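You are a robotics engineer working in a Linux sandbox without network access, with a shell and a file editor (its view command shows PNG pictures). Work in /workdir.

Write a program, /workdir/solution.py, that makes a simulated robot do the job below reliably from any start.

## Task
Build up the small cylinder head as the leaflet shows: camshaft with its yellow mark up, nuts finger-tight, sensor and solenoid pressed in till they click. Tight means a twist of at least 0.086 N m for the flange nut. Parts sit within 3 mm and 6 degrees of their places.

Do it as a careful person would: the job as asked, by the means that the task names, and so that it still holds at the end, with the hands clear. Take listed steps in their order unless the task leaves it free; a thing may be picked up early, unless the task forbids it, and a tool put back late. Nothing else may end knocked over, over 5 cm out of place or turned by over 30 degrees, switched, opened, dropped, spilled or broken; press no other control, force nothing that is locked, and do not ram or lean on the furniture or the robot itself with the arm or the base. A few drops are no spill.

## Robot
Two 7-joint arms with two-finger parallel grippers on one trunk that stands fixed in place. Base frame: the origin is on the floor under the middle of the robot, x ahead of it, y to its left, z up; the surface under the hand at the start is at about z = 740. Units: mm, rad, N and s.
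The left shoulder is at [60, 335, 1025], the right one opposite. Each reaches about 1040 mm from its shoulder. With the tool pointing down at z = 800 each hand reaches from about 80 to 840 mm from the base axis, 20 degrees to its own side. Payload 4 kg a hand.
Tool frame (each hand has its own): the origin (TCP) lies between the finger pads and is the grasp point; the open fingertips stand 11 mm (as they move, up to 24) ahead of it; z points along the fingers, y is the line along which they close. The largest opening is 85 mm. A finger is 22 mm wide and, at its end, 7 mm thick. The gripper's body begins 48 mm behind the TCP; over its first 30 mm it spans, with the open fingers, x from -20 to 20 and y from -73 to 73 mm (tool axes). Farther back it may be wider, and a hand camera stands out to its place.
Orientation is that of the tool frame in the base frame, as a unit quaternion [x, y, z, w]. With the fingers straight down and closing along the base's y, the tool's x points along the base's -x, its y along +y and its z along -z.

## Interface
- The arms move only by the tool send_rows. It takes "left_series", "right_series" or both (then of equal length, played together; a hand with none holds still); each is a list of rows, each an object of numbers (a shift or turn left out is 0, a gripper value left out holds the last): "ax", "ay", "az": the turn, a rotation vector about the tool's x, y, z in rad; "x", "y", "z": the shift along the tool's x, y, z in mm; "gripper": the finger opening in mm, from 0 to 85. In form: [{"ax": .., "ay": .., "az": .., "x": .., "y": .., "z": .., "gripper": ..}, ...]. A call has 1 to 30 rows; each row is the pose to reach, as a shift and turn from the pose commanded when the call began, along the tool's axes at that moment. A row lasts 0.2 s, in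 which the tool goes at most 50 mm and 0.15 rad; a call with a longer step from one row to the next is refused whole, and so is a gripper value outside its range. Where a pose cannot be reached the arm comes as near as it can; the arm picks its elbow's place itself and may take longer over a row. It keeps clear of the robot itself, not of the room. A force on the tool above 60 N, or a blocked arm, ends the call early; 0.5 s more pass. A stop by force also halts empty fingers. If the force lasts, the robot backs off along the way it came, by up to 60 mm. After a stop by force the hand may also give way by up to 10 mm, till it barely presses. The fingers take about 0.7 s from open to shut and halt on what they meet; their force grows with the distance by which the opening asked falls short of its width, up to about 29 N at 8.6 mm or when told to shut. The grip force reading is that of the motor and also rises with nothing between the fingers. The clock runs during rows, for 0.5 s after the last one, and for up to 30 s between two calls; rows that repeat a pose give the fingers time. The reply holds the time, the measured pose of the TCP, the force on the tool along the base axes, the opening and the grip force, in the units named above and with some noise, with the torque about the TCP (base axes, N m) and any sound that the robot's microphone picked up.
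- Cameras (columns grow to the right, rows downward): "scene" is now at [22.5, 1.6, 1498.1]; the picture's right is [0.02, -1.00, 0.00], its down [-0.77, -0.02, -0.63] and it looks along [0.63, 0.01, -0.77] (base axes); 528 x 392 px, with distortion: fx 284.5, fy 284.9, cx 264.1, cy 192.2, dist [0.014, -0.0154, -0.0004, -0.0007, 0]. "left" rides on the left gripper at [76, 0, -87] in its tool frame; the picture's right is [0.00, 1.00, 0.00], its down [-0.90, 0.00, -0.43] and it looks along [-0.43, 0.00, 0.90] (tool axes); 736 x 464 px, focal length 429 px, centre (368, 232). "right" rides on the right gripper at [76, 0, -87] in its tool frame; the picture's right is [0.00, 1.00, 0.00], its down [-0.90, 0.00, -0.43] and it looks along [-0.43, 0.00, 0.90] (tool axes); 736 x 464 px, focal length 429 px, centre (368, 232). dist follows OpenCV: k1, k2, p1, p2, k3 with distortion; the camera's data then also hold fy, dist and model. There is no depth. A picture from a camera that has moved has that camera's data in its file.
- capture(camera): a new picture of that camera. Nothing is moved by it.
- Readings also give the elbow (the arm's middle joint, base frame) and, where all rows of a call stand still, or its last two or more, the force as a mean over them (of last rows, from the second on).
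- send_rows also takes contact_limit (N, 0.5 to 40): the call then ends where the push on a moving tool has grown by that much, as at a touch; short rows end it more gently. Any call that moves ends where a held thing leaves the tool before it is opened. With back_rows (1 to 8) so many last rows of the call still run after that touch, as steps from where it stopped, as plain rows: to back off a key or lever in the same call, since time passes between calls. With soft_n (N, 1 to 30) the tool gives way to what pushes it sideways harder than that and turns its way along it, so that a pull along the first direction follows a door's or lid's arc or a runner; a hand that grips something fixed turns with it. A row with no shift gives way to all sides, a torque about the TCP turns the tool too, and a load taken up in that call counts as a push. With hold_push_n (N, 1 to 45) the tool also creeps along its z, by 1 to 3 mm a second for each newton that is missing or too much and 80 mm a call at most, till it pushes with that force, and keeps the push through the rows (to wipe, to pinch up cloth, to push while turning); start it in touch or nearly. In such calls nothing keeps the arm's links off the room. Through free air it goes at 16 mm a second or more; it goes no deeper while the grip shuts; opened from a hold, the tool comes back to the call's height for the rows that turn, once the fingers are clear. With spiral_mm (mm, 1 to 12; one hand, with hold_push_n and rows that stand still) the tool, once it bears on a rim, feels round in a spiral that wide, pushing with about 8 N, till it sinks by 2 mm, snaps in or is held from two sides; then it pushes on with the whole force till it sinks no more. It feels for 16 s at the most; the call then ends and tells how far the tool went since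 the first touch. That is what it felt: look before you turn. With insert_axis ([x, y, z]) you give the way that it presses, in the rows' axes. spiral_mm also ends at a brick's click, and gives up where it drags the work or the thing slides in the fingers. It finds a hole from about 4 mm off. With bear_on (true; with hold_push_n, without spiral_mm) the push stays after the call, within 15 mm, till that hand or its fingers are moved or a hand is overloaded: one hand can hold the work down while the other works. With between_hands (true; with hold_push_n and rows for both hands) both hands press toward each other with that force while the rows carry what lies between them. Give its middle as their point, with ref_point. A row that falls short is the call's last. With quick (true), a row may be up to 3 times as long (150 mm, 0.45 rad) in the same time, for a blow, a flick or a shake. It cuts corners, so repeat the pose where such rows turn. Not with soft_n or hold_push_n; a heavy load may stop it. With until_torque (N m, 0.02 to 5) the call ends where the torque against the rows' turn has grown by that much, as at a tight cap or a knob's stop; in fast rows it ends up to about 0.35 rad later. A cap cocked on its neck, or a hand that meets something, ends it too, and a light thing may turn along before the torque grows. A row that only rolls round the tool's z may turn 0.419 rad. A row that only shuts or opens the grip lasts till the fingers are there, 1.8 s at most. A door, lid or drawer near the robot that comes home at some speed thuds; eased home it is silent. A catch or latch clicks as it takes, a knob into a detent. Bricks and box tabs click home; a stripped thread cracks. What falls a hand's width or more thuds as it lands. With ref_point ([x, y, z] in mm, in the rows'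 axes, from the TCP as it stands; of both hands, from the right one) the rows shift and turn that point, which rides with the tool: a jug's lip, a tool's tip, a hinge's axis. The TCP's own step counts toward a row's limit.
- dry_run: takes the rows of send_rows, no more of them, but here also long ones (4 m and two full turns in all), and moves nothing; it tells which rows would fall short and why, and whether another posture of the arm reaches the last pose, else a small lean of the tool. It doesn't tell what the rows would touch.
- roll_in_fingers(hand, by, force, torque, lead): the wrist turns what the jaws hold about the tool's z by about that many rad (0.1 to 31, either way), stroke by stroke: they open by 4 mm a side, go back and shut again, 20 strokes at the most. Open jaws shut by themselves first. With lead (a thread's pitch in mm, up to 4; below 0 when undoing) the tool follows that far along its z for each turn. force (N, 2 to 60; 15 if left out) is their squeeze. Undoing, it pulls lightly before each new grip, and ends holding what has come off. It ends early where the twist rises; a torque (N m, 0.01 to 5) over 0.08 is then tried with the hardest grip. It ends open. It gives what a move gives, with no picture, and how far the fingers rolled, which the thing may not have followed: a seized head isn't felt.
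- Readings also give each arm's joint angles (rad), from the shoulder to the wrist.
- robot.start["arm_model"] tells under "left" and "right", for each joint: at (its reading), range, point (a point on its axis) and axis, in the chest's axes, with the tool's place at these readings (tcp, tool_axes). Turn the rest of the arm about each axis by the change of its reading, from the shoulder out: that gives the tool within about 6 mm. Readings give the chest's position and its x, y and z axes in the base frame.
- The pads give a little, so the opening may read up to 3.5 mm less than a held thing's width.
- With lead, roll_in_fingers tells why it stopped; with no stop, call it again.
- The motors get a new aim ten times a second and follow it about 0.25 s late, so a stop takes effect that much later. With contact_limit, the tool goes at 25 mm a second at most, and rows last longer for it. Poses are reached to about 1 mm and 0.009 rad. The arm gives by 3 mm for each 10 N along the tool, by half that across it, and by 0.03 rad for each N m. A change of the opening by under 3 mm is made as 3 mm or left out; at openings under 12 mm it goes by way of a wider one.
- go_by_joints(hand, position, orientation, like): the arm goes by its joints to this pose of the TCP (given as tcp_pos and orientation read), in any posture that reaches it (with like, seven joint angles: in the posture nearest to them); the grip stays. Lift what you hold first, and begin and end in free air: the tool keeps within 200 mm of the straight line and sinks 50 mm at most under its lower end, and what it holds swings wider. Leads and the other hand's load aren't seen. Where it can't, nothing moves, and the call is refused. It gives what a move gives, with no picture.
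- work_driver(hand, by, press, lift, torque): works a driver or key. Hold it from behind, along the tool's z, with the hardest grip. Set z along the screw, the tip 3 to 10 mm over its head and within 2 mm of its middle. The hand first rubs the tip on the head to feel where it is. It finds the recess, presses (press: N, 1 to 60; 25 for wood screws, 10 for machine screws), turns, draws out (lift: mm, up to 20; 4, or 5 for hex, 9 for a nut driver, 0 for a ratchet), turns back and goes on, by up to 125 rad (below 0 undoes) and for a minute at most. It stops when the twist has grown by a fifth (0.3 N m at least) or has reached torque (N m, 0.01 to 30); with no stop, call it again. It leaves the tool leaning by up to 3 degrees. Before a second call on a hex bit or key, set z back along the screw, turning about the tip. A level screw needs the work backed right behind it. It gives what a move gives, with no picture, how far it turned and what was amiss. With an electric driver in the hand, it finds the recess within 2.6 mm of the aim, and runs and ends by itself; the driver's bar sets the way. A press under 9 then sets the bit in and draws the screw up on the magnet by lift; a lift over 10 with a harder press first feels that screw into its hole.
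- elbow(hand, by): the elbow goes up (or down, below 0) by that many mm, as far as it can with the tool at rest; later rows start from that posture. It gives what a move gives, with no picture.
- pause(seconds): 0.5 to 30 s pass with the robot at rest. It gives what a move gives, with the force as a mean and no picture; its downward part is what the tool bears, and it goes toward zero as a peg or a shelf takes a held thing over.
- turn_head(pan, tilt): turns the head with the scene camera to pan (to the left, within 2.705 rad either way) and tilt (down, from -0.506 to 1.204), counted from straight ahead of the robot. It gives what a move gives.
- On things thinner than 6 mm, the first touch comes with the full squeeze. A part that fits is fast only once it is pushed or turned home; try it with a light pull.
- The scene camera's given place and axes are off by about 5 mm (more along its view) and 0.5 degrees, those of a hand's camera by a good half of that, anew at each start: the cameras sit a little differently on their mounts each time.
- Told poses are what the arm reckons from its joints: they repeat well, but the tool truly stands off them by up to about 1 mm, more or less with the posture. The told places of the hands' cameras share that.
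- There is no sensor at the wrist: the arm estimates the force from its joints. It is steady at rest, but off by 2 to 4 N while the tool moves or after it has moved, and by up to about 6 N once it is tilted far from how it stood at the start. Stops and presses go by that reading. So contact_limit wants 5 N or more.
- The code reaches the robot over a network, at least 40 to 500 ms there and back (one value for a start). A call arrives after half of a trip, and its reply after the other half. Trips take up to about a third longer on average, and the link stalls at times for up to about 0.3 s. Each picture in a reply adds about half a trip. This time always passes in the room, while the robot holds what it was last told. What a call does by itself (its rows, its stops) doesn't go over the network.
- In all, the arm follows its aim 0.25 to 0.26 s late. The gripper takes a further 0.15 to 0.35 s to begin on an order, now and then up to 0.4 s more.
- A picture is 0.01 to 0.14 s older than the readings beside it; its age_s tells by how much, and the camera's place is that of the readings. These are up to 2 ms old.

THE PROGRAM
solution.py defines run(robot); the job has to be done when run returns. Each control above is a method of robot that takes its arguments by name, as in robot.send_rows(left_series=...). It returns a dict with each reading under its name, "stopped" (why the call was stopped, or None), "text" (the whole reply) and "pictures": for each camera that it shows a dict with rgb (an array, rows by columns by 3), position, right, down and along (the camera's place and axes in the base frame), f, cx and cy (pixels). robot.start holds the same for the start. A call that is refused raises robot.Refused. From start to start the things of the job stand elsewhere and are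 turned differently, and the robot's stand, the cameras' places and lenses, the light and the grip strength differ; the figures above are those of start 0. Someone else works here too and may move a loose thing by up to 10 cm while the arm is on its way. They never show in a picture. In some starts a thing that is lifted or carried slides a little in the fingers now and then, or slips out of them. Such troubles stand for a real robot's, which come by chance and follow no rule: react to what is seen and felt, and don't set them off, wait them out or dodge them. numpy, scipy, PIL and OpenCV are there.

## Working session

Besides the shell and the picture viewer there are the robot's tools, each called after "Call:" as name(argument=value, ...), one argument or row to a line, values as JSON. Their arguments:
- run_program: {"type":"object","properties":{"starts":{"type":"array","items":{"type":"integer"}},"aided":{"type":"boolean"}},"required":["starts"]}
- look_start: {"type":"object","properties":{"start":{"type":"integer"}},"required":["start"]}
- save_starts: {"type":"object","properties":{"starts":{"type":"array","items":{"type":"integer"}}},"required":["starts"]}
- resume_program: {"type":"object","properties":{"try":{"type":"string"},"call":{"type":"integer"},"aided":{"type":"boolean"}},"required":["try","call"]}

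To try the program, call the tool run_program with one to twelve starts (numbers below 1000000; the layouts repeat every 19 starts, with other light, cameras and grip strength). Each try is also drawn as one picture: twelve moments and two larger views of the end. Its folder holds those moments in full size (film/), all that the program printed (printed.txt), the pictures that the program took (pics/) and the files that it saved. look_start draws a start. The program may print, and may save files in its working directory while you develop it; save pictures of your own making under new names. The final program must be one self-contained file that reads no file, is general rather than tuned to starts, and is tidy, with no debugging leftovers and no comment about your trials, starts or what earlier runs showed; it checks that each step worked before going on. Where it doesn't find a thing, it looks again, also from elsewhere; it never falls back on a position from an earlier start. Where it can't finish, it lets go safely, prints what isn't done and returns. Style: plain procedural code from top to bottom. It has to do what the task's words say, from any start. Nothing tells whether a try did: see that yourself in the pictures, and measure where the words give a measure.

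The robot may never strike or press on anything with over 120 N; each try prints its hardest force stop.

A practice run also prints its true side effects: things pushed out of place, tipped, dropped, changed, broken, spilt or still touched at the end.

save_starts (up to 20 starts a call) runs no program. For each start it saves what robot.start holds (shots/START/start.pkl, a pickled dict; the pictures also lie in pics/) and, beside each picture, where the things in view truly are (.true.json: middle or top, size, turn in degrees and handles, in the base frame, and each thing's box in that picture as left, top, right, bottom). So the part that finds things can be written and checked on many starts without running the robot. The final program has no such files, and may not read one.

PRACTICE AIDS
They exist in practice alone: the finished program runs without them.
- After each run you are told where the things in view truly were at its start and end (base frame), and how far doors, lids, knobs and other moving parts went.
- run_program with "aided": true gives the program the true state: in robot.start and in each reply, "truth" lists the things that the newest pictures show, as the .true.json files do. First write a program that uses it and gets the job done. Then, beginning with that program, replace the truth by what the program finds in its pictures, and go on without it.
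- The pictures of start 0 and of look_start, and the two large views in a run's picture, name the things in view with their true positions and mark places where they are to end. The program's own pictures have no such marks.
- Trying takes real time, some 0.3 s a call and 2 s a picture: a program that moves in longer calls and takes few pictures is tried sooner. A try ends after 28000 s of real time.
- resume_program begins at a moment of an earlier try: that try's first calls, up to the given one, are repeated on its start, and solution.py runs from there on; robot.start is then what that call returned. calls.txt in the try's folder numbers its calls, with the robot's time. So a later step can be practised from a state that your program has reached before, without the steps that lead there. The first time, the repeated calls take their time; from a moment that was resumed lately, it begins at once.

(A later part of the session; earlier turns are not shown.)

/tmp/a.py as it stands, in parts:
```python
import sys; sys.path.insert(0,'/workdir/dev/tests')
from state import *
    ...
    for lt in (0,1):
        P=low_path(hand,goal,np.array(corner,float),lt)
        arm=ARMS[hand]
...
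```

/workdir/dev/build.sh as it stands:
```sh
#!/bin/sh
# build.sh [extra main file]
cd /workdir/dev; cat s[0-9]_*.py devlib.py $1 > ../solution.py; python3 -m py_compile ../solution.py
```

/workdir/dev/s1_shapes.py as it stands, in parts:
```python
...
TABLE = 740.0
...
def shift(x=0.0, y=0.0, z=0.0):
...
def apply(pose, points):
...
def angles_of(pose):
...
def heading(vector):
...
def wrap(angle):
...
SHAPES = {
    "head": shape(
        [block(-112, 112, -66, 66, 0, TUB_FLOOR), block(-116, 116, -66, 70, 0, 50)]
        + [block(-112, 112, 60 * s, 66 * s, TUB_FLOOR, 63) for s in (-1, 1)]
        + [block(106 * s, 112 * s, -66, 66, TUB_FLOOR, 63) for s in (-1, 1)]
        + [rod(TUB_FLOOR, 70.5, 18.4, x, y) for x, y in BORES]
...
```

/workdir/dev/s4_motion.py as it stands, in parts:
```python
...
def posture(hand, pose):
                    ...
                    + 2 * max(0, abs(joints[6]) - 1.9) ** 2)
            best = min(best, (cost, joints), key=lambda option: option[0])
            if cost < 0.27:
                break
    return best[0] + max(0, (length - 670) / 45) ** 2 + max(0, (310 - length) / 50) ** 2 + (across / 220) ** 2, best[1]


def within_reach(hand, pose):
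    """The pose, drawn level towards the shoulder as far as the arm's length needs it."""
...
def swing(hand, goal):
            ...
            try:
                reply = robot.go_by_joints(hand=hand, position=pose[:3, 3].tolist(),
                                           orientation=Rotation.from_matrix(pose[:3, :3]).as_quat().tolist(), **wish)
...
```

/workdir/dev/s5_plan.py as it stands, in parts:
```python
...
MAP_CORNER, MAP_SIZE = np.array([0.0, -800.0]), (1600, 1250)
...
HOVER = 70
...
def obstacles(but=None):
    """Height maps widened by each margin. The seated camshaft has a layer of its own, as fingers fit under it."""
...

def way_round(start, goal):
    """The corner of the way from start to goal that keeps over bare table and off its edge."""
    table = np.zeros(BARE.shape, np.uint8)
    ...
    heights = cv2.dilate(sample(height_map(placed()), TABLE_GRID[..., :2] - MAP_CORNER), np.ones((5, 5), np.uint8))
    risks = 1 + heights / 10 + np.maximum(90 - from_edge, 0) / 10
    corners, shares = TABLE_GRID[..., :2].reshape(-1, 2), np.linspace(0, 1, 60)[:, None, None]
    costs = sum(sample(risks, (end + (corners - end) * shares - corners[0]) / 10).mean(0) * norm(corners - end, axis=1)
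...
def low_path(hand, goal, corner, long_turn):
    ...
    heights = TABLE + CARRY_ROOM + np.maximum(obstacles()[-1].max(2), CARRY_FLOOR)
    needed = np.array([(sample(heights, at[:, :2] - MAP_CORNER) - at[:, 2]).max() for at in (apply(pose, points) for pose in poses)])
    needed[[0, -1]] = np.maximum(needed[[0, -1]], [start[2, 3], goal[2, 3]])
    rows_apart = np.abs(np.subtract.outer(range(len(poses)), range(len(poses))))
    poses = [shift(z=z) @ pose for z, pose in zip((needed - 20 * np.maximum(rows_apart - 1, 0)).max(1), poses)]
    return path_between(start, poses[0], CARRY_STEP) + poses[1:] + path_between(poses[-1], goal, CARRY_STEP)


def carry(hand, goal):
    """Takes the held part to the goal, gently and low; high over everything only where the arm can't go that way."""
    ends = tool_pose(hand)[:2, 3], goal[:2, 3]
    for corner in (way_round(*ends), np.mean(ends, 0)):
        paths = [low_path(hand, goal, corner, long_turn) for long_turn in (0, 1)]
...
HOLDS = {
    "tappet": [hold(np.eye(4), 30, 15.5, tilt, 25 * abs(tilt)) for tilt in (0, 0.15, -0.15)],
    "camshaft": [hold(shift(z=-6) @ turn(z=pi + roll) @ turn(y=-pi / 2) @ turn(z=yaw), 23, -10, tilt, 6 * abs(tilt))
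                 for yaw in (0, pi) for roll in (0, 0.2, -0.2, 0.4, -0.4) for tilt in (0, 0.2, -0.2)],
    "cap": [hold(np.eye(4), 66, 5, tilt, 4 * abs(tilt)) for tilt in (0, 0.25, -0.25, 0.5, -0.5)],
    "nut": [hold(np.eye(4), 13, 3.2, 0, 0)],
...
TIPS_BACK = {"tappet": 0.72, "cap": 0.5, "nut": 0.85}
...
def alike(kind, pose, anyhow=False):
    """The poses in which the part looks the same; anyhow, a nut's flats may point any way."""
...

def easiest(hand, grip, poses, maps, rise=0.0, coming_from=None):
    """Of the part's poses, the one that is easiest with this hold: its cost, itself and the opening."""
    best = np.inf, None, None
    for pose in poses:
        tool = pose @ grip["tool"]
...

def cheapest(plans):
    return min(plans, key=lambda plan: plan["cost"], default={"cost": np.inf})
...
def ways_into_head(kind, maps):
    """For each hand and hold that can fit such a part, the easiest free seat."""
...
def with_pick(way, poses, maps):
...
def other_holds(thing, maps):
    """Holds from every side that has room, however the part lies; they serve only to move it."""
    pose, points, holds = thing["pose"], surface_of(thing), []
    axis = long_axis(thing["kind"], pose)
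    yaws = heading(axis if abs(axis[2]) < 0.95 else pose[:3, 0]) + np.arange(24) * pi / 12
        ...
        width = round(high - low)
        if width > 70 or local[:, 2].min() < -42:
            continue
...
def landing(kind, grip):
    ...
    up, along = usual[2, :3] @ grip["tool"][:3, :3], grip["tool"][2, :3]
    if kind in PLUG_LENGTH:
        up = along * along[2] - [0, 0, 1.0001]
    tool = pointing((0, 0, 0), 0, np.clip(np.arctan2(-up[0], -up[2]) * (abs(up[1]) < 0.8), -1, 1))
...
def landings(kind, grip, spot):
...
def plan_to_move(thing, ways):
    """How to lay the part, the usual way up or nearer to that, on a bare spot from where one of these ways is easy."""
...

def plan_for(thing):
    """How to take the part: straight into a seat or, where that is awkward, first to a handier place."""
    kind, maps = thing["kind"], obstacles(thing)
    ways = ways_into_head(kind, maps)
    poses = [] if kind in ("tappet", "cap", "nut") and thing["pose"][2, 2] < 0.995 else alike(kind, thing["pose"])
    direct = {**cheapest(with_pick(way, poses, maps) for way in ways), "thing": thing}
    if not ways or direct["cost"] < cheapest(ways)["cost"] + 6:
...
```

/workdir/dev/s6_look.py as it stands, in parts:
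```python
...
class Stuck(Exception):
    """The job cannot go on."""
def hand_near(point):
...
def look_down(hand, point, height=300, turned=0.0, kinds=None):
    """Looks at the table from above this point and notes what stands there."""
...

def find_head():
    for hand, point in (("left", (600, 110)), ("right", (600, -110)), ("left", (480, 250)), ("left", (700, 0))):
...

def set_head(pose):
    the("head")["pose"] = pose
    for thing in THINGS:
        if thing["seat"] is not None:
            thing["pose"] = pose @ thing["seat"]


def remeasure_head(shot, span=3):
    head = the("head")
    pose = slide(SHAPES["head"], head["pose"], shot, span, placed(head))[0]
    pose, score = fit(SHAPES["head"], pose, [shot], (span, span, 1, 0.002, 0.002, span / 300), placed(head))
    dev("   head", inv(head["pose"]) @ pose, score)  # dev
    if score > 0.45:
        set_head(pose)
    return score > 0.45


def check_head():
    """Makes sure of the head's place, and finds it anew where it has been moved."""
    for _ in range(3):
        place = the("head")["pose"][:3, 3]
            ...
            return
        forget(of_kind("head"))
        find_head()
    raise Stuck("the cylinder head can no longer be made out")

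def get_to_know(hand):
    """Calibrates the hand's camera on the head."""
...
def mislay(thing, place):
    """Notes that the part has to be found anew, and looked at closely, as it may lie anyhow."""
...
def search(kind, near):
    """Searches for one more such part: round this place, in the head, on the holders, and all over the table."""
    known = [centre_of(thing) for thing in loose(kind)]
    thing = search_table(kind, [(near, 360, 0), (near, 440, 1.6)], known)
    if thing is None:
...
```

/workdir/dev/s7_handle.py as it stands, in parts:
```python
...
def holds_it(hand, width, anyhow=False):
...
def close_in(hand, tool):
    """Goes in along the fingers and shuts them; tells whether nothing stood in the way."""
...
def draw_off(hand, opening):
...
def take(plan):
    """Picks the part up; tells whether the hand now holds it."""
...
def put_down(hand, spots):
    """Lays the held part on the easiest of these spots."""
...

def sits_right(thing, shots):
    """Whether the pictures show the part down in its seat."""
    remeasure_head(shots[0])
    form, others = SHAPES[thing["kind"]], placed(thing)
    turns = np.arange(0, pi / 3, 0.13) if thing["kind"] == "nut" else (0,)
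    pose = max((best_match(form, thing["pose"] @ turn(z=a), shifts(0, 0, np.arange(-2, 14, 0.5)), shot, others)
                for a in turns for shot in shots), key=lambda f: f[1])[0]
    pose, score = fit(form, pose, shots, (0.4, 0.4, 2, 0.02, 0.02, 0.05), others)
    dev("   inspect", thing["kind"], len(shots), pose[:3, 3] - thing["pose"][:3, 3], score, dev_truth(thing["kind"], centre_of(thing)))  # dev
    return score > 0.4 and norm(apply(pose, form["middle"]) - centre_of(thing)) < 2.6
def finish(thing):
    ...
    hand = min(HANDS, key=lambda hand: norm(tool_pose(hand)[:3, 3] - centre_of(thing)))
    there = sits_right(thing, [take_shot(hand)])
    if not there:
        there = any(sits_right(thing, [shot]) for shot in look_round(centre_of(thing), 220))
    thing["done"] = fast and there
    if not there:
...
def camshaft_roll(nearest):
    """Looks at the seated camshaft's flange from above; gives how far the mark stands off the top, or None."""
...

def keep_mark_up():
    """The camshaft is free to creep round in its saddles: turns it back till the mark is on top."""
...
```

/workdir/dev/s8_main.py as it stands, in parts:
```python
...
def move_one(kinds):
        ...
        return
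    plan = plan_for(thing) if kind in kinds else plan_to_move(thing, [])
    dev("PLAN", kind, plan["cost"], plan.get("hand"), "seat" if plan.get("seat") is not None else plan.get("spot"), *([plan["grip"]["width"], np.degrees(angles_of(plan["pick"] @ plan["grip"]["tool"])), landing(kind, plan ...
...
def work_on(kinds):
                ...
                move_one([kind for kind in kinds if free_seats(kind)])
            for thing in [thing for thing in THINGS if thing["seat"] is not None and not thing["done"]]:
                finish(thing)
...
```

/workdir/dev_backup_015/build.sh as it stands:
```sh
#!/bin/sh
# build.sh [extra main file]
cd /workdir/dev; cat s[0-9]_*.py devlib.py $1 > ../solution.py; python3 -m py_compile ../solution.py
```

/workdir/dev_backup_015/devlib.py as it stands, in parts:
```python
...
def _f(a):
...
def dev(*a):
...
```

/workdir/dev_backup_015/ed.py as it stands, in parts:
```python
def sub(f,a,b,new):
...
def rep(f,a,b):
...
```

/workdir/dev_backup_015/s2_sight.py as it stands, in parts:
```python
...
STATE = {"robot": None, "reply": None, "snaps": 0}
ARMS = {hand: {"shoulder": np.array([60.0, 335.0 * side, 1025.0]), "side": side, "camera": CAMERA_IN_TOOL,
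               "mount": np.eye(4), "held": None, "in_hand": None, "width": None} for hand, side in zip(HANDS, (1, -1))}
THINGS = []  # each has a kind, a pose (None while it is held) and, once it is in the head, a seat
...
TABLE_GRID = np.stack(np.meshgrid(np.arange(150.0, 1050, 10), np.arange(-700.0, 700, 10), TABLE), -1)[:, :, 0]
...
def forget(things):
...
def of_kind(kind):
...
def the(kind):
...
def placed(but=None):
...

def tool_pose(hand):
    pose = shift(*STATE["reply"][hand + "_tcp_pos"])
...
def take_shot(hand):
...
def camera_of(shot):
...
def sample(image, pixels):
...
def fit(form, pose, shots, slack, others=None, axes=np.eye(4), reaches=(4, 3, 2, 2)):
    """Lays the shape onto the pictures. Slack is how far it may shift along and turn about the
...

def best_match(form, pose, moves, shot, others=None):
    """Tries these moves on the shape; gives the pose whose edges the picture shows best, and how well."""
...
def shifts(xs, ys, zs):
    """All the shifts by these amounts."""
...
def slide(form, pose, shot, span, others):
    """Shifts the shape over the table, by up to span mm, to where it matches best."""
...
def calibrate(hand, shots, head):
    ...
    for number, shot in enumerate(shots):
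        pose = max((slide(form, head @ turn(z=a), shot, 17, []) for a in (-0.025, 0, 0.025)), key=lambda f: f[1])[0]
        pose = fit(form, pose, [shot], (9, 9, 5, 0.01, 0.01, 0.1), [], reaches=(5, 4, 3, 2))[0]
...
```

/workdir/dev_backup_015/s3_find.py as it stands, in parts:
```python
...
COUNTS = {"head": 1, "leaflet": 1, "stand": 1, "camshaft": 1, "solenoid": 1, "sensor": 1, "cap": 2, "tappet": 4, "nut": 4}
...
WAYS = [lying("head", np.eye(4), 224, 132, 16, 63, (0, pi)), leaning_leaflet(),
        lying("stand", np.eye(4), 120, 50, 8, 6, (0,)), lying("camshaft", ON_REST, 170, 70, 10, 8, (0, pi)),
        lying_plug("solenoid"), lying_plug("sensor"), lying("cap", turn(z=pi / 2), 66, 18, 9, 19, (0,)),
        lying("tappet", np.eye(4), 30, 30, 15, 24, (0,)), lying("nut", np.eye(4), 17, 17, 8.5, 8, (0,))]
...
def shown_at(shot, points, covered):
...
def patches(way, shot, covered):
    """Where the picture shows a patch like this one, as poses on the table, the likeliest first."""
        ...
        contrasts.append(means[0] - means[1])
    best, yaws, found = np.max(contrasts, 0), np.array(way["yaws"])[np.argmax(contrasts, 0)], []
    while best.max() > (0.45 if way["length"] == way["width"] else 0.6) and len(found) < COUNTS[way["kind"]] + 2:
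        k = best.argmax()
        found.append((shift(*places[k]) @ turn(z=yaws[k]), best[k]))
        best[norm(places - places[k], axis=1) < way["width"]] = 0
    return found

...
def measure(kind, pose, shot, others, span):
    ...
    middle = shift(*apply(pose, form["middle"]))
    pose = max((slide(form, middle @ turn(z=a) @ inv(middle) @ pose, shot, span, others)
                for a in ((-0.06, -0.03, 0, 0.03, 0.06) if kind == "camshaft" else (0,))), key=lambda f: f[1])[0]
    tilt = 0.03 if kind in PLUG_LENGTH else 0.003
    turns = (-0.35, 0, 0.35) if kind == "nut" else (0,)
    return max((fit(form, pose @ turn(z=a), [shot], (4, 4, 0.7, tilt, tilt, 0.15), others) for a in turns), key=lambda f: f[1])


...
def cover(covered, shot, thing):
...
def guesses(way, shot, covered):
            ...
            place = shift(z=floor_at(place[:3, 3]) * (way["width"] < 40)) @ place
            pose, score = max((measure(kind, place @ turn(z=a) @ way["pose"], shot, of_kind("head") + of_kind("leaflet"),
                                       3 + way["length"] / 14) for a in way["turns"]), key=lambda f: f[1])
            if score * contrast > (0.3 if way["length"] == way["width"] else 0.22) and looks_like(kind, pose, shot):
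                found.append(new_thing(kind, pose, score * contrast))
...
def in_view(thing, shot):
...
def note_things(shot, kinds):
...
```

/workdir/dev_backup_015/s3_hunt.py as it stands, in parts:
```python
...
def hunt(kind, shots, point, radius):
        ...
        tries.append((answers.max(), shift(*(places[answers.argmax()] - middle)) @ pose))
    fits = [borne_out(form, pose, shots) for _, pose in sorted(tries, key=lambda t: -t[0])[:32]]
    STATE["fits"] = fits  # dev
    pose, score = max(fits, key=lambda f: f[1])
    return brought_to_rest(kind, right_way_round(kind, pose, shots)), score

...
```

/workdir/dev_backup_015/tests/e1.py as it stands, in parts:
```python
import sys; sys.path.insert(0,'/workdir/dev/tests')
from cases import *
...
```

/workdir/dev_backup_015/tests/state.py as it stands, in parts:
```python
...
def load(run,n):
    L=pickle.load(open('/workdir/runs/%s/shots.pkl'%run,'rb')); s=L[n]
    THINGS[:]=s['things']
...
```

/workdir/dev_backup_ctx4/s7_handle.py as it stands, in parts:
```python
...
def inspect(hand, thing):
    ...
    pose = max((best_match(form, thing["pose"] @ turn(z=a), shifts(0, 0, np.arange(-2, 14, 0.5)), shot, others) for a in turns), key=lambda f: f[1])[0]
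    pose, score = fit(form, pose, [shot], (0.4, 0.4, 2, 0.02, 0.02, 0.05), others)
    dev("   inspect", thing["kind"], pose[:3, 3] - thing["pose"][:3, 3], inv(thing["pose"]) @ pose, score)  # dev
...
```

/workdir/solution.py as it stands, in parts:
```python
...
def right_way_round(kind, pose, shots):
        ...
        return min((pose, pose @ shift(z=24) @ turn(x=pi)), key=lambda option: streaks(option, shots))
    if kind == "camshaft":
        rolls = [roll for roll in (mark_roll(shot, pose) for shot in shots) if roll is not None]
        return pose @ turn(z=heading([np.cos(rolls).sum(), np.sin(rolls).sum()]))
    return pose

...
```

```bash
cd /workdir; cp -r dev dev_backup_016; cd dev; cat ed.py; cat ex9.py; cat > /tmp/e.py <<'E'
import sys; sys.path.insert(0,'/workdir/dev')
from ed import *
rep('s5_plan.py','''def way_round(start, goal):
    """The corner of the way from start to goal that keeps over bare table and off its edge."""''','''def way_round(hand, start, goal):
    """The corner of the way from start to goal that keeps in reach, over bare table and off its edge."""''')
rep('s5_plan.py','''    risks = 1 + heights / 10 + np.maximum(90 - from_edge, 0) / 10
''','''    shoulder = ARMS[hand]["shoulder"][:2]
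    too_far = norm(TABLE_GRID[..., :2] - shoulder, axis=-1) - max(norm(start - shoulder), norm(goal - shoulder), 680)
    risks = 1 + heights / 10 + np.maximum(90 - from_edge, 0) / 10 + np.maximum(too_far, 0) / 2
''')
rep('s5_plan.py','way_round(*ends)','way_round(hand, *ends)')
rep('s5_plan.py','''    needed = np.array([(sample(heights, at[:, :2] - MAP_CORNER) - at[:, 2]).max() for at in (apply(pose, points) for pose in poses)])
    needed[[0, -1]] = np.maximum(needed[[0, -1]], [start[2, 3], goal[2, 3]])
    rows_apart = np.abs(np.subtract.outer(range(len(poses)), range(len(poses))))
    poses = [shift(z=z) @ pose for z, pose in zip((needed - 20 * np.maximum(rows_apart - 1, 0)).max(1), poses)]
''','''    rows_apart = np.abs(np.subtract.outer(range(len(poses)), range(len(poses))))
    needed = levels = np.r_[start[2, 3], [TABLE] * (len(poses) - 2), goal[2, 3]]
    for _ in range(4):  # the higher the hand, the shorter its reach, so it may pass over other things
        passing = [apply(within_reach(hand, shift(z=z) @ pose), points) for z, pose in zip(levels, poses)]
        lacking = [(sample(heights, at[:, :2] - MAP_CORNER) - at[:, 2]).max() for at in passing]
        needed = np.maximum(needed, levels + lacking)
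        levels = (needed - 20 * np.maximum(rows_apart - 1, 0)).max(1)
    poses = [within_reach(hand, shift(z=z) @ pose) for z, pose in zip(levels, poses)]
''')
E
python3 /tmp/e.py; ./build.sh; cd ..; sed -i 's/P=low_path(hand,goal,np.array(corner,float),lt)/c=way_round(hand,start[:2,3],goal[:2,3]) if lt else np.array(corner,float); print(c); P=low_path(hand,goal,c,0); print([round(p[2,3]) for p in P])/' /tmp/a.py; python3 /tmp/a.py
```

```text
def sub(f,a,b,new):
    s=open(f).read(); i=s.index(a); j=s.index(b,i) if b else len(s); open(f,'w').write(s[:i]+new+s[j:])
def rep(f,a,b):
    s=open(f).read(); assert a in s,a; open(f,'w').write(s.replace(a,b))
_run=run
def run(robot):
    rng=np.random.default_rng(int(abs(robot.start['left_tcp_pos'][0]*10+robot.start['right_tcp_pos'][1]*1000))+int(robot.start['pictures']['left']['rgb'].sum()%1000))
    todo={}
    if rng.random()<0.6: todo['camshaft']=[rng.choice(['start','table','table','head'])]
    for kind,p in (('tappet',0.3),('cap',0.6),('nut',0.8),('sensor',0.5),('solenoid',0.4)):
        if rng.random()<p: todo[kind]=[None]*int(rng.integers(COUNTS[kind]))+[rng.choice(['head','head','end','table'])]
    dev('DEVDROP todo',str({k:[str(x) for x in v] for k,v in todo.items()}))
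    def pick(hand,path):
        H=inv(the('head')['pose']); kind=ARMS[hand]['held']['kind']
        at=[np.abs(apply(H@p@ARMS[hand]['in_hand'],SHAPES[kind]['middle'])[:2]) for p in path]
        if not (at[-1]<[112,66]).all() or not todo.get(kind): return None
        where=todo[kind].pop(0)
        ks={'head':[k for k,a in enumerate(at) if (a<[112,66]).all()],'table':[k for k,a in enumerate(at) if not (a<[125,80]).all()] or [0],'start':[0,1,2,3],'end':[len(path)-1],None:[None]}[where]
        return ks[rng.integers(len(ks))]
    _DROP['at']=pick
    _run(robot)
[630. 310.]
[810, 810, 810, 804, 806, 807, 808, 810, 812, 832, 852, 872, 892, 898, 898, 900, 920, 925, 925, 925, 930, 935, 936, 937, 937, 937, 937, 937, 937, 937, 923, 906, 886, 869, 888, 888, 888, 888, 887, 886]
016_start115 0 40 0 0 0 0 0 0 0 0 0 0 0 0 0 0 0 0 0 0 0 0 0 0 0 0 0 0 0 0 0 0 0 0 0 0 0 0 0 0 0 0
[410.  80.]
[810, 810, 810, 805, 806, 808, 810, 812, 819, 839, 859, 861, 862, 862, 862, 861, 858, 848, 848, 848, 836, 853, 865, 885, 905, 919, 924, 924, 924, 922, 921, 921, 901, 893, 886]
016_start115 1 35 0 0 0 0 0 0 0 0 0 0 0 0 0 0 0 0 0 0 0 0 0 0 0 0 0 0 0 0 0 0 0 0 0 0 0
[600. 240.]
[824, 824, 824, 813, 813, 813, 813, 813, 813, 813, 813, 813, 813, 813, 813, 813, 813, 813, 813, 813, 813, 821, 841, 854, 854, 858, 878, 898, 918, 918, 918, 918, 918, 918, 918, 918, 918, 910, 895, 879, 871]
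016_start123 0 41 0 0 0 0 0 0 0 0 0 0 0 0 0 0 0 0 0 0 0 0 0 0 0 0 0 0 0 0 0 0 0 0 0 0 0 0 0 0 0 0 0*
[520.  80.]
[824, 824, 824, 813, 813, 813, 813, 813, 813, 813, 813, 813, 813, 813, 813, 813, 813, 813, 813, 813, 814, 834, 854, 873, 878, 898, 918, 918, 918, 918, 910, 895, 879, 871]
016_start123 1 34 0 0 0 0 0 0 0 0 0 0 0 0 0 0 0 0 0 0 0 0 0 0 0 0 0 0 0 0 0 0 0 0 0 0*
```

```bash
cd /workdir; cat > /tmp/b.py <<'E'
import sys; sys.path.insert(0,'/workdir/dev/tests')
from state import *
import io,contextlib
def test(r,n):
    sh=shot(r,n); s=load(r,n); H=the('head'); T=[t for t in s['truth'] if 'head' in t['name']]
    ns=sum(t['seat'] is not None for t in THINGS)
    forget(of_kind('head'))
    for t in THINGS:
        if t['seat'] is not None: t['pose']=None
    covered=sh['covered'].copy()
    for t in placed(): cover(covered,sh,t)
    P=patches(WAYS[0],sh,covered)
    with contextlib.redirect_stdout(io.StringIO()): note_things(sh,['head'])
    h=the('head'); print(r,n,ns,round(camera_of(sh)[2,3]-740),[round(float(c),2) for _,c in P],None if not h else (h['pose'][:2,3].round(),round(np.degrees(heading(h['pose'][:3,0]))),round(float(h['score']),2)),T and (T[0]['centre'],T[0]['yaw']))
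for n in range(204,209): test('016_start115',n)
for r in sorted(glob.glob('runs/016*')):
    r=r.split('/')[1]; L=pickle.load(open('runs/%s/shots.pkl'%r,'rb')); c=0
    for n in range(len(L)-1,60,-1):
        j=json.load(open(pic(r,n)[:-3]+'json'))
        if j['position'][2]>1090 and j['along'][2]<-0.99:
            sh=shot(r,n)
            if the('head') and shown_at(sh, apply(the('head')["pose"], SHAPES['head']["corners"]), sh["covered"])[1].mean()>0.8: test(r,n); c+=1
            if c==2: break
E
python3 /tmp/b.py
```

```text
016_start115 204 12 401 [0.84] (array([411., 174.]), 178, 0.48) ([410.0, 174.0, 804.0], 178.0)
016_start115 205 12 621 [0.86] (array([408., 184.]), 172, 0.26) ([410.0, 174.0, 804.0], 178.0)
016_start115 206 12 618 [0.64] (array([412., 174.]), 178, 0.38) ([410.0, 174.0, 804.0], 178.0)
016_start115 207 12 621 [0.69] (array([411., 174.]), 178, 0.46) ([410.0, 174.0, 804.0], 178.0)
016_start115 208 12 621 [0.78] None ([410.0, 174.0, 804.0], 178.0)
016_start115 204 12 401 [0.84] (array([411., 174.]), 178, 0.48) ([410.0, 174.0, 804.0], 178.0)
016_start115 185 11 361 [0.96] (array([509., 156.]), 158, 0.62) ([508.0, 156.0, 804.0], 158.0)
016_start116 132 10 364 [1.0] (array([489., -50.]), 0, 0.62) ([489.0, -51.0, 804.0], 0.0)
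016_start116 79 5 364 [0.96] (array([488., -51.]), 0, 0.67) ([488.0, -51.0, 804.0], -1.0)
016_start117 124 12 359 [0.95] (array([511., 129.]), -93, 0.47) ([511.0, 130.0, 804.0], -93.0)
016_start117 117 12 359 [0.95] (array([511., 129.]), -93, 0.51) ([511.0, 130.0, 804.0], -93.0)
016_start118 74 6 442 [0.99] (array([526.,  81.]), -94, 0.6) ([524.0, 81.0, 804.0], -94.0)
016_start118 73 6 362 [1.0] (array([524.,  81.]), -94, 0.66) ([524.0, 81.0, 804.0], -94.0)
016_start119 135 9 441 [1.0] (array([543., 146.]), -110, 0.7) ([542.0, 146.0, 804.0], -110.0)
016_start119 134 9 362 [0.96] (array([543., 146.]), -110, 0.63) ([542.0, 146.0, 804.0], -110.0)
016_start120 92 9 439 [0.96] (array([499., 102.]), 101, 0.24) ([495.0, 105.0, 804.0], 96.0)
016_start120 91 9 360 [0.96] (array([495., 105.]), 96, 0.44) ([495.0, 105.0, 804.0], 96.0)
016_start121 405 4 383 [1.0] (array([567.,  74.]), -117, 0.75) ([569.0, 74.0, 804.0], -117.0)
016_start121 349 4 384 [1.0] (array([567.,  74.]), -117, 0.76) ([569.0, 74.0, 804.0], -117.0)
016_start122 225 12 444 [1.0] (array([628.,  49.]), 111, 0.58) ([628.0, 49.0, 804.0], 111.0)
016_start122 220 12 364 [0.96] (array([628.,  49.]), 111, 0.54) ([628.0, 49.0, 804.0], 111.0)
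016_start123 127 6 445 [0.96] (array([489., 242.]), 94, 0.26) ([490.0, 240.0, 804.0], 96.0)
016_start123 126 6 365 [0.96] (array([488., 238.]), 94, 0.23) ([490.0, 240.0, 804.0], 96.0)
016_start124 175 12 358 [0.95] (array([557., 129.]), 180, 0.24) ([556.0, 127.0, 804.0], 177.0)
016_start124 174 12 399 [0.96] (array([557., 127.]), 179, 0.26) ([556.0, 127.0, 804.0], 177.0)
016_start125 204 12 360 [0.95] (array([495., -17.]), -80, 0.54) ([495.0, -17.0, 804.0], -80.0)
016_start125 173 8 440 [0.99] (array([496., -17.]), -80, 0.64) ([495.0, -17.0, 804.0], -80.0)
016_start126 106 8 435 [0.96] (array([614.,  90.]), 80, 0.62) ([613.0, 90.0, 804.0], 80.0)
016_start126 105 8 354 [0.95] (array([614.,  90.]), 80, 0.64) ([613.0, 90.0, 804.0], 80.0)
```

```bash
cd /workdir/dev; cat > /tmp/e.py <<'E'
import sys; sys.path.insert(0,'/workdir/dev')
from ed import *
rep('s3_find.py','''    pose = max((slide(form, middle @ turn(z=a) @ inv(middle) @ pose, shot, span, others)
                for a in ((-0.06, -0.03, 0, 0.03, 0.06) if kind == "camshaft" else (0,))), key=lambda f: f[1])[0]
''','''    yaws = 0.03 * np.arange(-3, 4) if kind in ("head", "camshaft", "rest") else (0,)
    pose = best(slide(form, middle @ turn(z=a) @ inv(middle) @ pose, shot, span, others) for a in yaws)[0]
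''')
rep('s3_find.py','''    return max((fit(form, pose @ turn(z=a), [shot], (4, 4, 0.7, tilt, tilt, 0.15), others) for a in turns), key=lambda f: f[1])
''','''    return best(fit(form, pose @ turn(z=a), [shot], (4, 4, 0.7, tilt, tilt, 0.15), others) for a in turns)
''')
rep('s2_sight.py','''def best_match(form''','''def best(fits):
    """Of these pairs of a pose and its score, the one with the highest score."""
    return max(fits, key=lambda pair: pair[1])


def best_match(form''')
rep('s2_sight.py','''max((slide(form, head @ turn(z=a), shot, 17, []) for a in (-0.025, 0, 0.025)), key=lambda f: f[1])[0]''','''best(slide(form, head @ turn(z=a), shot, 17, []) for a in (-0.025, 0, 0.025))[0]''')
rep('s3_find.py','''            pose, score = max((measure(kind, place @ turn(z=a) @ way["pose"], shot, of_kind("head") + of_kind("leaflet"),
                                       3 + way["length"] / 14) for a in way["turns"]), key=lambda f: f[1])
''','''            others, span = of_kind("head") + of_kind("leaflet"), 3 + way["length"] / 14
            pose, score = best(measure(kind, place @ turn(z=a) @ way["pose"], shot, others, span) for a in way["turns"])
''')
rep('s3_find.py','''    best, yaws, found = np.max(contrasts, 0), np.array(way["yaws"])[np.argmax(contrasts, 0)], []
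    while best.max() > (0.45 if way["length"] == way["width"] else 0.6) and len(found) < COUNTS[way["kind"]] + 2:
        k = best.argmax()
        found.append((shift(*places[k]) @ turn(z=yaws[k]), best[k]))
        best[norm(places - places[k], axis=1) < way["width"]] = 0
''','''    contrast, yaws, found = np.max(contrasts, 0), np.array(way["yaws"])[np.argmax(contrasts, 0)], []
    while contrast.max() > (0.45 if way["length"] == way["width"] else 0.6) and len(found) < COUNTS[way["kind"]] + 2:
        k = contrast.argmax()
        found.append((shift(*places[k]) @ turn(z=yaws[k]), contrast[k]))
        contrast[norm(places - places[k], axis=1) < way["width"]] = 0
''')
rep('s3_hunt.py','''    fits = [borne_out(form, pose, shots) for _, pose in sorted(tries, key=lambda t: -t[0])[:32]]
    STATE["fits"] = fits  # dev
    pose, score = max(fits, key=lambda f: f[1])
''','''    pose, score = best(borne_out(form, pose, shots) for _, pose in sorted(tries, key=lambda t: -t[0])[:32])
''')
rep('s4_motion.py','''    best = np.inf, None
    for swivel''','''    chosen = np.inf, None
    for swivel''')
rep('s4_motion.py','''best = min(best, (cost, joints), key=lambda option: option[0])''','''chosen = min(chosen, (cost, joints), key=lambda option: option[0])''')
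rep('s4_motion.py','''    return best[0] + max(0, (length - 670) / 45) ** 2 + max(0, (310 - length) / 50) ** 2 + (across / 220) ** 2, best[1]
''','''    stretch = max(0, (length - 670) / 45) ** 2 + max(0, (310 - length) / 50) ** 2 + (across / 220) ** 2
    return chosen[0] + stretch, chosen[1]
''')
s=open('s5_plan.py').read(); i=s.index('def easiest('); j=s.index('def cheapest(')
s=s[:i]+s[i:j].replace('best','chosen')+s[j:]; open('s5_plan.py','w').write(s)
rep('s7_handle.py','''    pose = max((best_match(form, thing["pose"] @ turn(z=a), shifts(0, 0, np.arange(-2, 14, 0.5)), shot, others)
                for a in turns for shot in shots), key=lambda f: f[1])[0]
''','''    heights = shifts(0, 0, np.arange(-2, 14, 0.5))
    pose = best(best_match(form, thing["pose"] @ turn(z=a), heights, shot, others) for a in turns)[0]
''')
rep('s7_handle.py','''def sits_right(thing, shots):
    """Whether the pictures show the part down in its seat."""
    remeasure_head(shots[0])''','''def sits_right(thing, shot):
    """Whether the picture shows the part down in its seat."""
    remeasure_head(shot)''')
rep('s7_handle.py','fit(form, pose, shots, (0.4, 0.4, 2, 0.02, 0.02, 0.05), others)','fit(form, pose, [shot], (0.4, 0.4, 2, 0.02, 0.02, 0.05), others)')
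rep('s7_handle.py','thing["kind"], len(shots), pose','thing["kind"], pose')
rep('s7_handle.py','sits_right(thing, [take_shot(hand)])','sits_right(thing, take_shot(hand))')
rep('s7_handle.py','sits_right(thing, [shot])','sits_right(thing, shot)')

sub('s6_look.py','def find_head():','def remeasure_head','''def set_head(pose):
    the("head")["pose"] = pose
    for thing in seated():
        thing["pose"] = pose @ thing["seat"]


def find_head():
    """Finds the head afresh, with whatever sits in it, and the leaflet."""
    forget(of_kind("head"))
    for thing in seated():
        thing["pose"] = None
    for hand, point in (("left", (600, 110)), ("right", (600, -110)), ("left", (480, 250)), ("left", (700, 0))):
        if not (the("head") and the("leaflet")):
            look_down(hand, point, 620, kinds=[kind for kind in ("head", "leaflet") if not the(kind)])
    if not the("head"):
        raise Stuck("the cylinder head was not found")
    set_head(the("head")["pose"])


''')
rep('s6_look.py','''        forget(of_kind("head"))
        find_head()''','''        find_head()''')
rep('s2_sight.py','''def tool_pose(hand):''','''def seated():
    return [thing for thing in THINGS if thing["seat"] is not None]


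def tool_pose(hand):''')
rep('s8_main.py','''[thing for thing in THINGS if thing["seat"] is not None and not thing["done"]]''','''[thing for thing in seated() if not thing["done"]]''')
E
python3 /tmp/e.py; ./build.sh; grep -n "\bbest\b" ../solution.py | grep -v '"""' | cut -c1-150; cd ..; python3 /tmp/b.py
```

```text
449:def best(fits):
488:        pose = best(slide(form, head @ turn(z=a), shot, 17, []) for a in (-0.025, 0, 0.025))[0]
629:    pose = best(slide(form, middle @ turn(z=a) @ inv(middle) @ pose, shot, span, others) for a in yaws)[0]
632:    return best(fit(form, pose @ turn(z=a), [shot], (4, 4, 0.7, tilt, tilt, 0.15), others) for a in turns)
676:            pose, score = best(measure(kind, place @ turn(z=a) @ way["pose"], shot, others, span) for a in way["turns"])
818:    pose, score = best(borne_out(form, pose, shots) for _, pose in sorted(tries, key=lambda t: -t[0])[:32])
1864:    pose = best(best_match(form, thing["pose"] @ turn(z=a), heights, shot, others) for a in turns)[0]
016_start115 204 12 401 [0.84] (array([411., 174.]), 178, 0.48) ([410.0, 174.0, 804.0], 178.0)
016_start115 205 12 621 [0.86] (array([411., 174.]), 178, 0.54) ([410.0, 174.0, 804.0], 178.0)
016_start115 206 12 618 [0.64] (array([412., 174.]), 178, 0.38) ([410.0, 174.0, 804.0], 178.0)
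016_start115 207 12 621 [0.69] (array([411., 174.]), 178, 0.46) ([410.0, 174.0, 804.0], 178.0)
016_start115 208 12 621 [0.78] None ([410.0, 174.0, 804.0], 178.0)
016_start115 204 12 401 [0.84] (array([411., 174.]), 178, 0.48) ([410.0, 174.0, 804.0], 178.0)
016_start115 185 11 361 [0.96] (array([509., 156.]), 158, 0.62) ([508.0, 156.0, 804.0], 158.0)
016_start116 132 10 364 [1.0] (array([489., -50.]), 0, 0.62) ([489.0, -51.0, 804.0], 0.0)
016_start116 79 5 364 [0.96] (array([488., -51.]), 0, 0.67) ([488.0, -51.0, 804.0], -1.0)
016_start117 124 12 359 [0.95] (array([511., 129.]), -93, 0.47) ([511.0, 130.0, 804.0], -93.0)
016_start117 117 12 359 [0.95] (array([511., 129.]), -93, 0.51) ([511.0, 130.0, 804.0], -93.0)
016_start118 74 6 442 [0.99] (array([526.,  81.]), -94, 0.6) ([524.0, 81.0, 804.0], -94.0)
016_start118 73 6 362 [1.0] (array([524.,  81.]), -94, 0.66) ([524.0, 81.0, 804.0], -94.0)
016_start119 135 9 441 [1.0] (array([543., 146.]), -110, 0.69) ([542.0, 146.0, 804.0], -110.0)
016_start119 134 9 362 [0.96] (array([543., 146.]), -110, 0.63) ([542.0, 146.0, 804.0], -110.0)
016_start120 92 9 439 [0.96] (array([495., 106.]), 96, 0.61) ([495.0, 105.0, 804.0], 96.0)
016_start120 91 9 360 [0.96] (array([495., 105.]), 96, 0.61) ([495.0, 105.0, 804.0], 96.0)
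016_start121 405 4 383 [1.0] (array([567.,  74.]), -117, 0.75) ([569.0, 74.0, 804.0], -117.0)
016_start121 349 4 384 [1.0] (array([567.,  74.]), -117, 0.76) ([569.0, 74.0, 804.0], -117.0)
016_start122 225 12 444 [1.0] (array([628.,  49.]), 111, 0.58) ([628.0, 49.0, 804.0], 111.0)
016_start122 220 12 364 [0.96] (array([628.,  49.]), 111, 0.54) ([628.0, 49.0, 804.0], 111.0)
016_start123 127 6 445 [0.96] (array([491., 241.]), 96, 0.6) ([490.0, 240.0, 804.0], 96.0)
016_start123 126 6 365 [0.96] (array([491., 240.]), 96, 0.61) ([490.0, 240.0, 804.0], 96.0)
016_start124 175 12 358 [0.95] (array([555., 127.]), 177, 0.58) ([556.0, 127.0, 804.0], 177.0)
016_start124 174 12 399 [0.96] (array([555., 127.]), 177, 0.58) ([556.0, 127.0, 804.0], 177.0)
016_start125 204 12 360 [0.95] (array([495., -17.]), -80, 0.54) ([495.0, -17.0, 804.0], -80.0)
016_start125 173 8 440 [0.99] (array([496., -17.]), -80, 0.64) ([495.0, -17.0, 804.0], -80.0)
016_start126 106 8 435 [0.96] (array([614.,  90.]), 80, 0.62) ([613.0, 90.0, 804.0], 80.0)
016_start126 105 8 354 [0.95] (array([614.,  90.]), 80, 0.64) ([613.0, 90.0, 804.0], 80.0)
```

```bash
cd /workdir; cat > /tmp/c.py <<'E'
import sys; sys.path.insert(0,'/workdir/dev/tests')
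from state import *
rng=np.random.default_rng(0)
for r in sorted(glob.glob('runs/016*')):
    r=r.split('/')[1]; L=pickle.load(open('runs/%s/shots.pkl'%r,'rb')); c=0
    for n in range(len(L)-1,20,-1):
        j=json.load(open(pic(r,n)[:-3]+'json')); T=[t for t in L[n]['truth'] if 'rest' in t['name']]
        if T and 1030<j['position'][2]<1130 and j['along'][2]<-0.99 and norm(np.subtract(j['position'],T[0]['centre'])[:2])<130:
            sh=shot(r,n); R=the('rest')
            if R and in_view(R,sh):
                p,s=measure('rest',shift(*rng.uniform(-12,12,2))@R['pose']@turn(z=rng.uniform(-.05,.05)),sh,placed(R),30); c+=1
                print(r,n,(p[:2,3]-T[0]['centre'][:2]).round(1),round(np.degrees(wrap(2*(heading(p[:3,0])-np.radians(T[0]['yaw'])))/2),1),round(s,2),'was',(R['pose'][:2,3]-T[0]['centre'][:2]).round(1))
            if c==3: break
E
python3 /tmp/c.py
```

```text
016_start115 87 [1.1 0.4] 0.4 0.82 was [1.2 0.5]
016_start115 79 [0.3 0.4] 0.4 0.75 was [0.2 0.5]
016_start115 74 [0.4 0.3] 0.4 0.66 was [0.  0.3]
016_start116 35 [-0.4  0.6] 0.6 0.69 was [-0.5  0.8]
016_start117 35 [ 0.1 -0.7] 0.2 0.7 was [  5.8 -11.1]
016_start118 63 [ 0.2 -0.1] 0.9 0.48 was [ 1.6 -0.5]
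016_start118 42 [ 0.2 -0.8] 0.2 0.69 was [ 0.6 -0.5]
016_start119 84 [0.7 0.1] 0.3 0.86 was [  1.  -10.1]
016_start119 79 [  1.  -11.6] 0.3 0.65 was [14.3  0.9]
016_start119 76 [ 0.3 -0.3] 0.2 0.8 was [ 1.  -0.1]
016_start120 52 [-0.3 -0.3] -0.1 0.75 was [ 0.1 -1.5]
016_start120 47 [ 0.1 -0.2] -0.1 0.7 was [-0.7 -1.9]
016_start120 44 [-0.7  0.2] -0.0 0.78 was [-0.5  0.1]
016_start121 111 [-2.4 -0.3] 0.1 0.81 was [-3.  -0.6]
016_start122 39 [0.1 0.1] -0.2 0.83 was [ 0.2 -0.1]
016_start123 109 [0.9 0.5] 0.0 0.74 was [ 1.2 -0.3]
016_start124 105 [-0.9 -1.2] 0.3 0.8 was [-0.9 -1.1]
016_start124 80 [-0.9 -0.7] 0.3 0.68 was [-1.3 -0.7]
016_start124 67 [-1.3 -0.7] 0.3 0.83 was [-1.4 -1.2]
016_start125 96 [0.1 0.6] 0.5 0.83 was [ 0.4 -0.2]
016_start125 87 [-0.1  0.2] 0.4 0.8 was [ 0.4 -0.2]
016_start125 37 [-0.7 -0.2] 0.3 0.84 was [-0.9 -0.2]
016_start126 57 [0.4 0. ] 0.4 0.74 was [0.7 0.4]
```

```bash
cd /workdir/dev; cat > /tmp/e.py <<'E'
import sys; sys.path.insert(0,'/workdir/dev')
from ed import *
rep('s5_plan.py','''        if width > 70 or local[:, 2].min() < -42:''','''        if width > (25 if thing["kind"] == "camshaft" else 70) or local[:, 2].min() < -42:''')
rep('s5_plan.py','''    if kind in PLUG_LENGTH:
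        up = along''','''    if kind not in TIPS_BACK:
        up = along''')
rep('s5_plan.py','''def plan_for(thing):
    """How to take the part: straight into a seat or, where that is awkward, first to a handier place."""
    kind, maps = thing["kind"], obstacles(thing)
    ways = ways_into_head(kind, maps)
    poses = [] if kind in ("tappet", "cap", "nut") and thing["pose"][2, 2] < 0.995 else alike(kind, thing["pose"])
''','''def off_top(camshaft):
    """By how much the camshaft has to be turned for its mark to be on top."""
    return heading(camshaft["pose"][2, :2])


def rolled_over(thing):
    return thing["kind"] == "camshaft" and the("rest") is not None and abs(off_top(thing)) > 0.7


def plan_to_rest(camshaft):
    """How to lay the camshaft back on its rest, turned as it is."""
    maps, plans = obstacles(camshaft), []
    for grip, hand, yaw in product(other_holds(camshaft, maps), HANDS, (0, pi)):
        spot = the("rest")["pose"] @ turn(z=yaw) @ shift(SHAPES["camshaft"]["middle"][2], 0, 23)
        cost = grip["cost"] + easiest(hand, grip, landings("camshaft", grip, spot), maps, 10)[0]
        plans.append(with_pick({"hand": hand, "grip": grip, "seat": None, "spot": spot, "cost": cost}, [camshaft["pose"]], maps))
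    return {**cheapest(plans), "thing": camshaft}


def plan_for(thing):
    """How to take the part: straight into a seat or, where that is awkward, first to a handier place."""
    kind, maps = thing["kind"], obstacles(thing)
    if rolled_over(thing):
        plan = plan_to_rest(thing)
        return plan if plan["cost"] < np.inf else plan_to_move(thing, [])
    ways = ways_into_head(kind, maps)
    poses = [] if kind in TIPS_BACK and thing["pose"][2, 2] < 0.995 else alike(kind, thing["pose"])
''')
rep('s6_look.py','''def get_to_know(hand):''','''def check_rest():
    """Measures anew where the camshaft's rest stands."""
    for rest in of_kind("rest"):
        shot = look_down(hand_near(centre_of(rest)), centre_of(rest), 340, kinds=())
        pose, score = measure("rest", rest["pose"], shot, placed(rest), 30)
        if score > 0.45:
            rest["pose"] = pose


def get_to_know(hand):''')
rep('s6_look.py','''    known = [centre_of(thing) for thing in loose(kind)]
''','''    if kind == "camshaft":
        check_rest()
    known = [centre_of(thing) for thing in loose(kind)]
''')
rep('s7_handle.py','''    if not there:
        there = any(''','''    if not there:
        check_head()
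        there = any(''')
sub('s7_handle.py','def keep_mark_up():',None,'''def turn_camshaft(by):
    """Grips the camshaft from above where it lies, in its saddles or on its rest, and turns it about its axis."""
    camshaft = the("camshaft")
    pose, maps = camshaft["pose"] @ turn(z=off_top(camshaft) - by / 2), obstacles(camshaft)
    ways = [{"hand": hand, "grip": grip, "cost": grip["cost"] + easiest(hand, grip, [pose @ turn(z=by)], maps)[0]}
            for hand in HANDS for grip in HOLDS["camshaft"]]
    plan = cheapest(with_pick(way, [pose], maps) for way in ways)
    if plan["cost"] < np.inf:
        hand, tool = plan["hand"], plan["pick"] @ plan["grip"]["tool"]
        make_way_for(hand)
        if travel(hand, tool @ shift(z=-HOVER), plan["opening"]):
            if close_in(hand, tool) and holds_it(hand, plan["grip"]["width"]):
                about = [pose @ turn(z=a) @ inv(pose) for a in np.linspace(0, by, 3 + int(abs(by) / 0.06))[1:]]
                send(hand, [move @ tool_pose(hand) for move in about], contact_limit=25)
            draw_off(hand, plan["opening"])


def roll_on_rest(camshaft):
    """Turns a camshaft that lies on its rest, stroke by stroke, till its mark should be on top; it is then looked at anew."""
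    strokes = int(np.ceil(abs(off_top(camshaft)) / 0.55))
    for _ in range(strokes):
        turn_camshaft(off_top(camshaft) / strokes)
    mislay(camshaft, centre_of(camshaft))


def keep_mark_up():
    """The camshaft is free to creep round in its saddles: turns it back till the mark is on top."""
    for attempt in range(5):
        roll = camshaft_roll(200 + 25 * attempt)
        if roll is not None and abs(roll) < 0.03 + 0.008 * attempt:
            return
        if roll is not None:
            turn_camshaft(np.clip(-roll, -0.55, 0.55))
    raise Stuck("the camshaft's mark could not be brought to the top")


''')
rep('s8_main.py','''    plan = plan_for(thing) if kind in kinds''','''    if rolled_over(thing) and norm(thing["pose"][:3, 3] - apply(the("rest")["pose"], ON_REST[:3, 3])) < 15:
        return roll_on_rest(thing)
    plan = plan_for(thing) if kind in kinds''')
E
python3 /tmp/e.py; ./build.sh; python3 undef.py ../solution.py; cd ..; grep -nE "HUNT camshaft|PLAN camshaft|DEVDROP" runs/016_start121/log.txt | cut -c1-200 | head; grep -n -B1 -A3 "PLAN camshaft" runs/016_start121/log.txt | grep shot | head -8
```

```text
unused local {'covered'} cover
unused local {'hand'} dev_twist
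unused globals {'run', '_OUT'}
62: 185.4 DEVDROP tappet 24 28 <[618.81 138.5 851.01] [-117.08 0.01 0.03]>
286:1279.9 PLAN camshaft 0.48 left seat
298:1307.5 DEVDROP camshaft 23 29 <[613.9 61.02 893.91] [16.05 -89.9 48.85]>
307:1361.4    HUNT camshaft [704.88 16.5 752] 21 4 -> [702.38 15.71 758.43] [-0.64 -0.77 -0.02] 0.56 true [704 16 758] tilt 170
310:1401.5 PLAN camshaft 10.21 right <[410 20 740] [90 0 0]> 38 [-129.87 -28.65 -0] [1.67 0]
329:1511.7    HUNT camshaft [396.36 -14.06 752] 21 4 -> [405.56 4.3 795.27] [-0.95 0.09 0.29] 0.08 true [408 7 855] tilt 90
336:1602.5    HUNT camshaft [589.99 -187.37 752] 21 4 -> [599 -168.87 789.29] [0.66 -0.73 0.18] 0.1 true [523 -88 772] tilt 75
341:1673.2    HUNT camshaft [462.22 -33 752] 21 4 -> [463.21 -35.99 765.99] [-0.75 0.66 -0.1] 0.25 true [523 -88 772] tilt 75
346:1735.8    HUNT camshaft [410.18 19.23 760] 76 4 -> [461.51 -34.66 766.63] [-0.75 0.66 -0.11] 0.25 true [523 -88 772] tilt 75
351:1795.4    HUNT camshaft [533.64 8.17 813.76] 76 4 -> [490.77 -57.64 771.14] [0.73 -0.68 0.05] 0.16 true [523 -88 772] tilt 75
287-1289.2       shot 112 left
311-1425.3       shot 120 right
390-2208.1       shot 169 right
419-2420.0       shot 181 left
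446-2610.0       shot 193 left
506-3192.7       shot 230 right
603-4076.5       shot 289 right
653-4529.4       shot 317 right
```

```bash
cd /workdir; cat > /tmp/d.py <<'E'
import sys,time; sys.path.insert(0,'/workdir/dev/tests')
from state import *
load('016_start121',120); c=the('camshaft'); print(np.degrees(off_top(c)),centre_of(c),centre_of(the('rest')))
for f in (plan_to_rest,plan_for):
    t=time.time(); p=f(c); print(time.time()-t,p['cost'],p.get('hand'),S._f(p.get('spot')))
    if p['cost']<np.inf: print(p['grip']['width'],p['grip']['tool'][:3,3],np.degrees(angles_of(p['pick']@p['grip']['tool'])), S._f(landings('camshaft',p['grip'],p['spot'])[0]))
c['pose']=landings('camshaft',p['grip'],p['spot'])[0]
p=plan_for(c); print(p['cost'],p.get('hand'),S._f(p.get('spot')), S._f(inv(the('rest')['pose'])@landings('camshaft',p['grip'],p['spot'])[0]))
E
python3 /tmp/d.py
```

```text
176.2702099261626 [702.38214252  15.71276598 758.43451011] [754.77425069 334.83332328 761.79509591]
1.7757480144500732 3.789501475033906 left <[755 349.73 761.81] [-90.88 0.05 -0]>
23 [-15.36378271   1.0015531   -5.20651372] [50.1257632   5.72957795  0.        ] <[754.77 334.82 782.55] [-0.19 86.27 90.7]>
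1.7958145141601562 3.789501475033906 left <[755 349.73 761.81] [-90.88 0.05 -0]>
23 [-15.36378271   1.0015531   -5.20651372] [50.1257632   5.72957795  0.        ] <[754.77 334.82 782.55] [-0.19 86.27 90.7]>
3.063484914425053 left <[754.54 319.94 761.78] [89.12 -0.05 0]> <[0 -0 43.76] [-90 86.27 90]>
```

```bash
cd /workdir/dev; cat > ex10.py <<'E'
_work_on=work_on
STEPS=(("camshaft",),)
def work_on(kinds):
    robot=STATE['robot']
    rng=np.random.default_rng(int(robot.start['pictures']['left']['rgb'].sum()%100000))
    c=the('camshaft'); p=centre_of(c); look_down(hand_near(p),p); c=the('camshaft')
    a=rng.choice([-1,1])*rng.uniform(1.8,3.1); n=int(np.ceil(abs(a)/0.55))
    dev('DEVDROP roll',np.degrees(a))
    for _ in range(n): turn_camshaft(a/n)
    c['pose']=c['pose']@turn(z=a); c['fallen']=True
    plan=plan_to_move(c,[]); dev('DEVDROP plan',plan['cost'],plan.get('spot'))
    if take(plan): put_down(plan['hand'],[plan['spot']])
    else: mislay(c,p)
    _work_on(kinds)
E
./build.sh ex10.py
```

```text
(no output)
```

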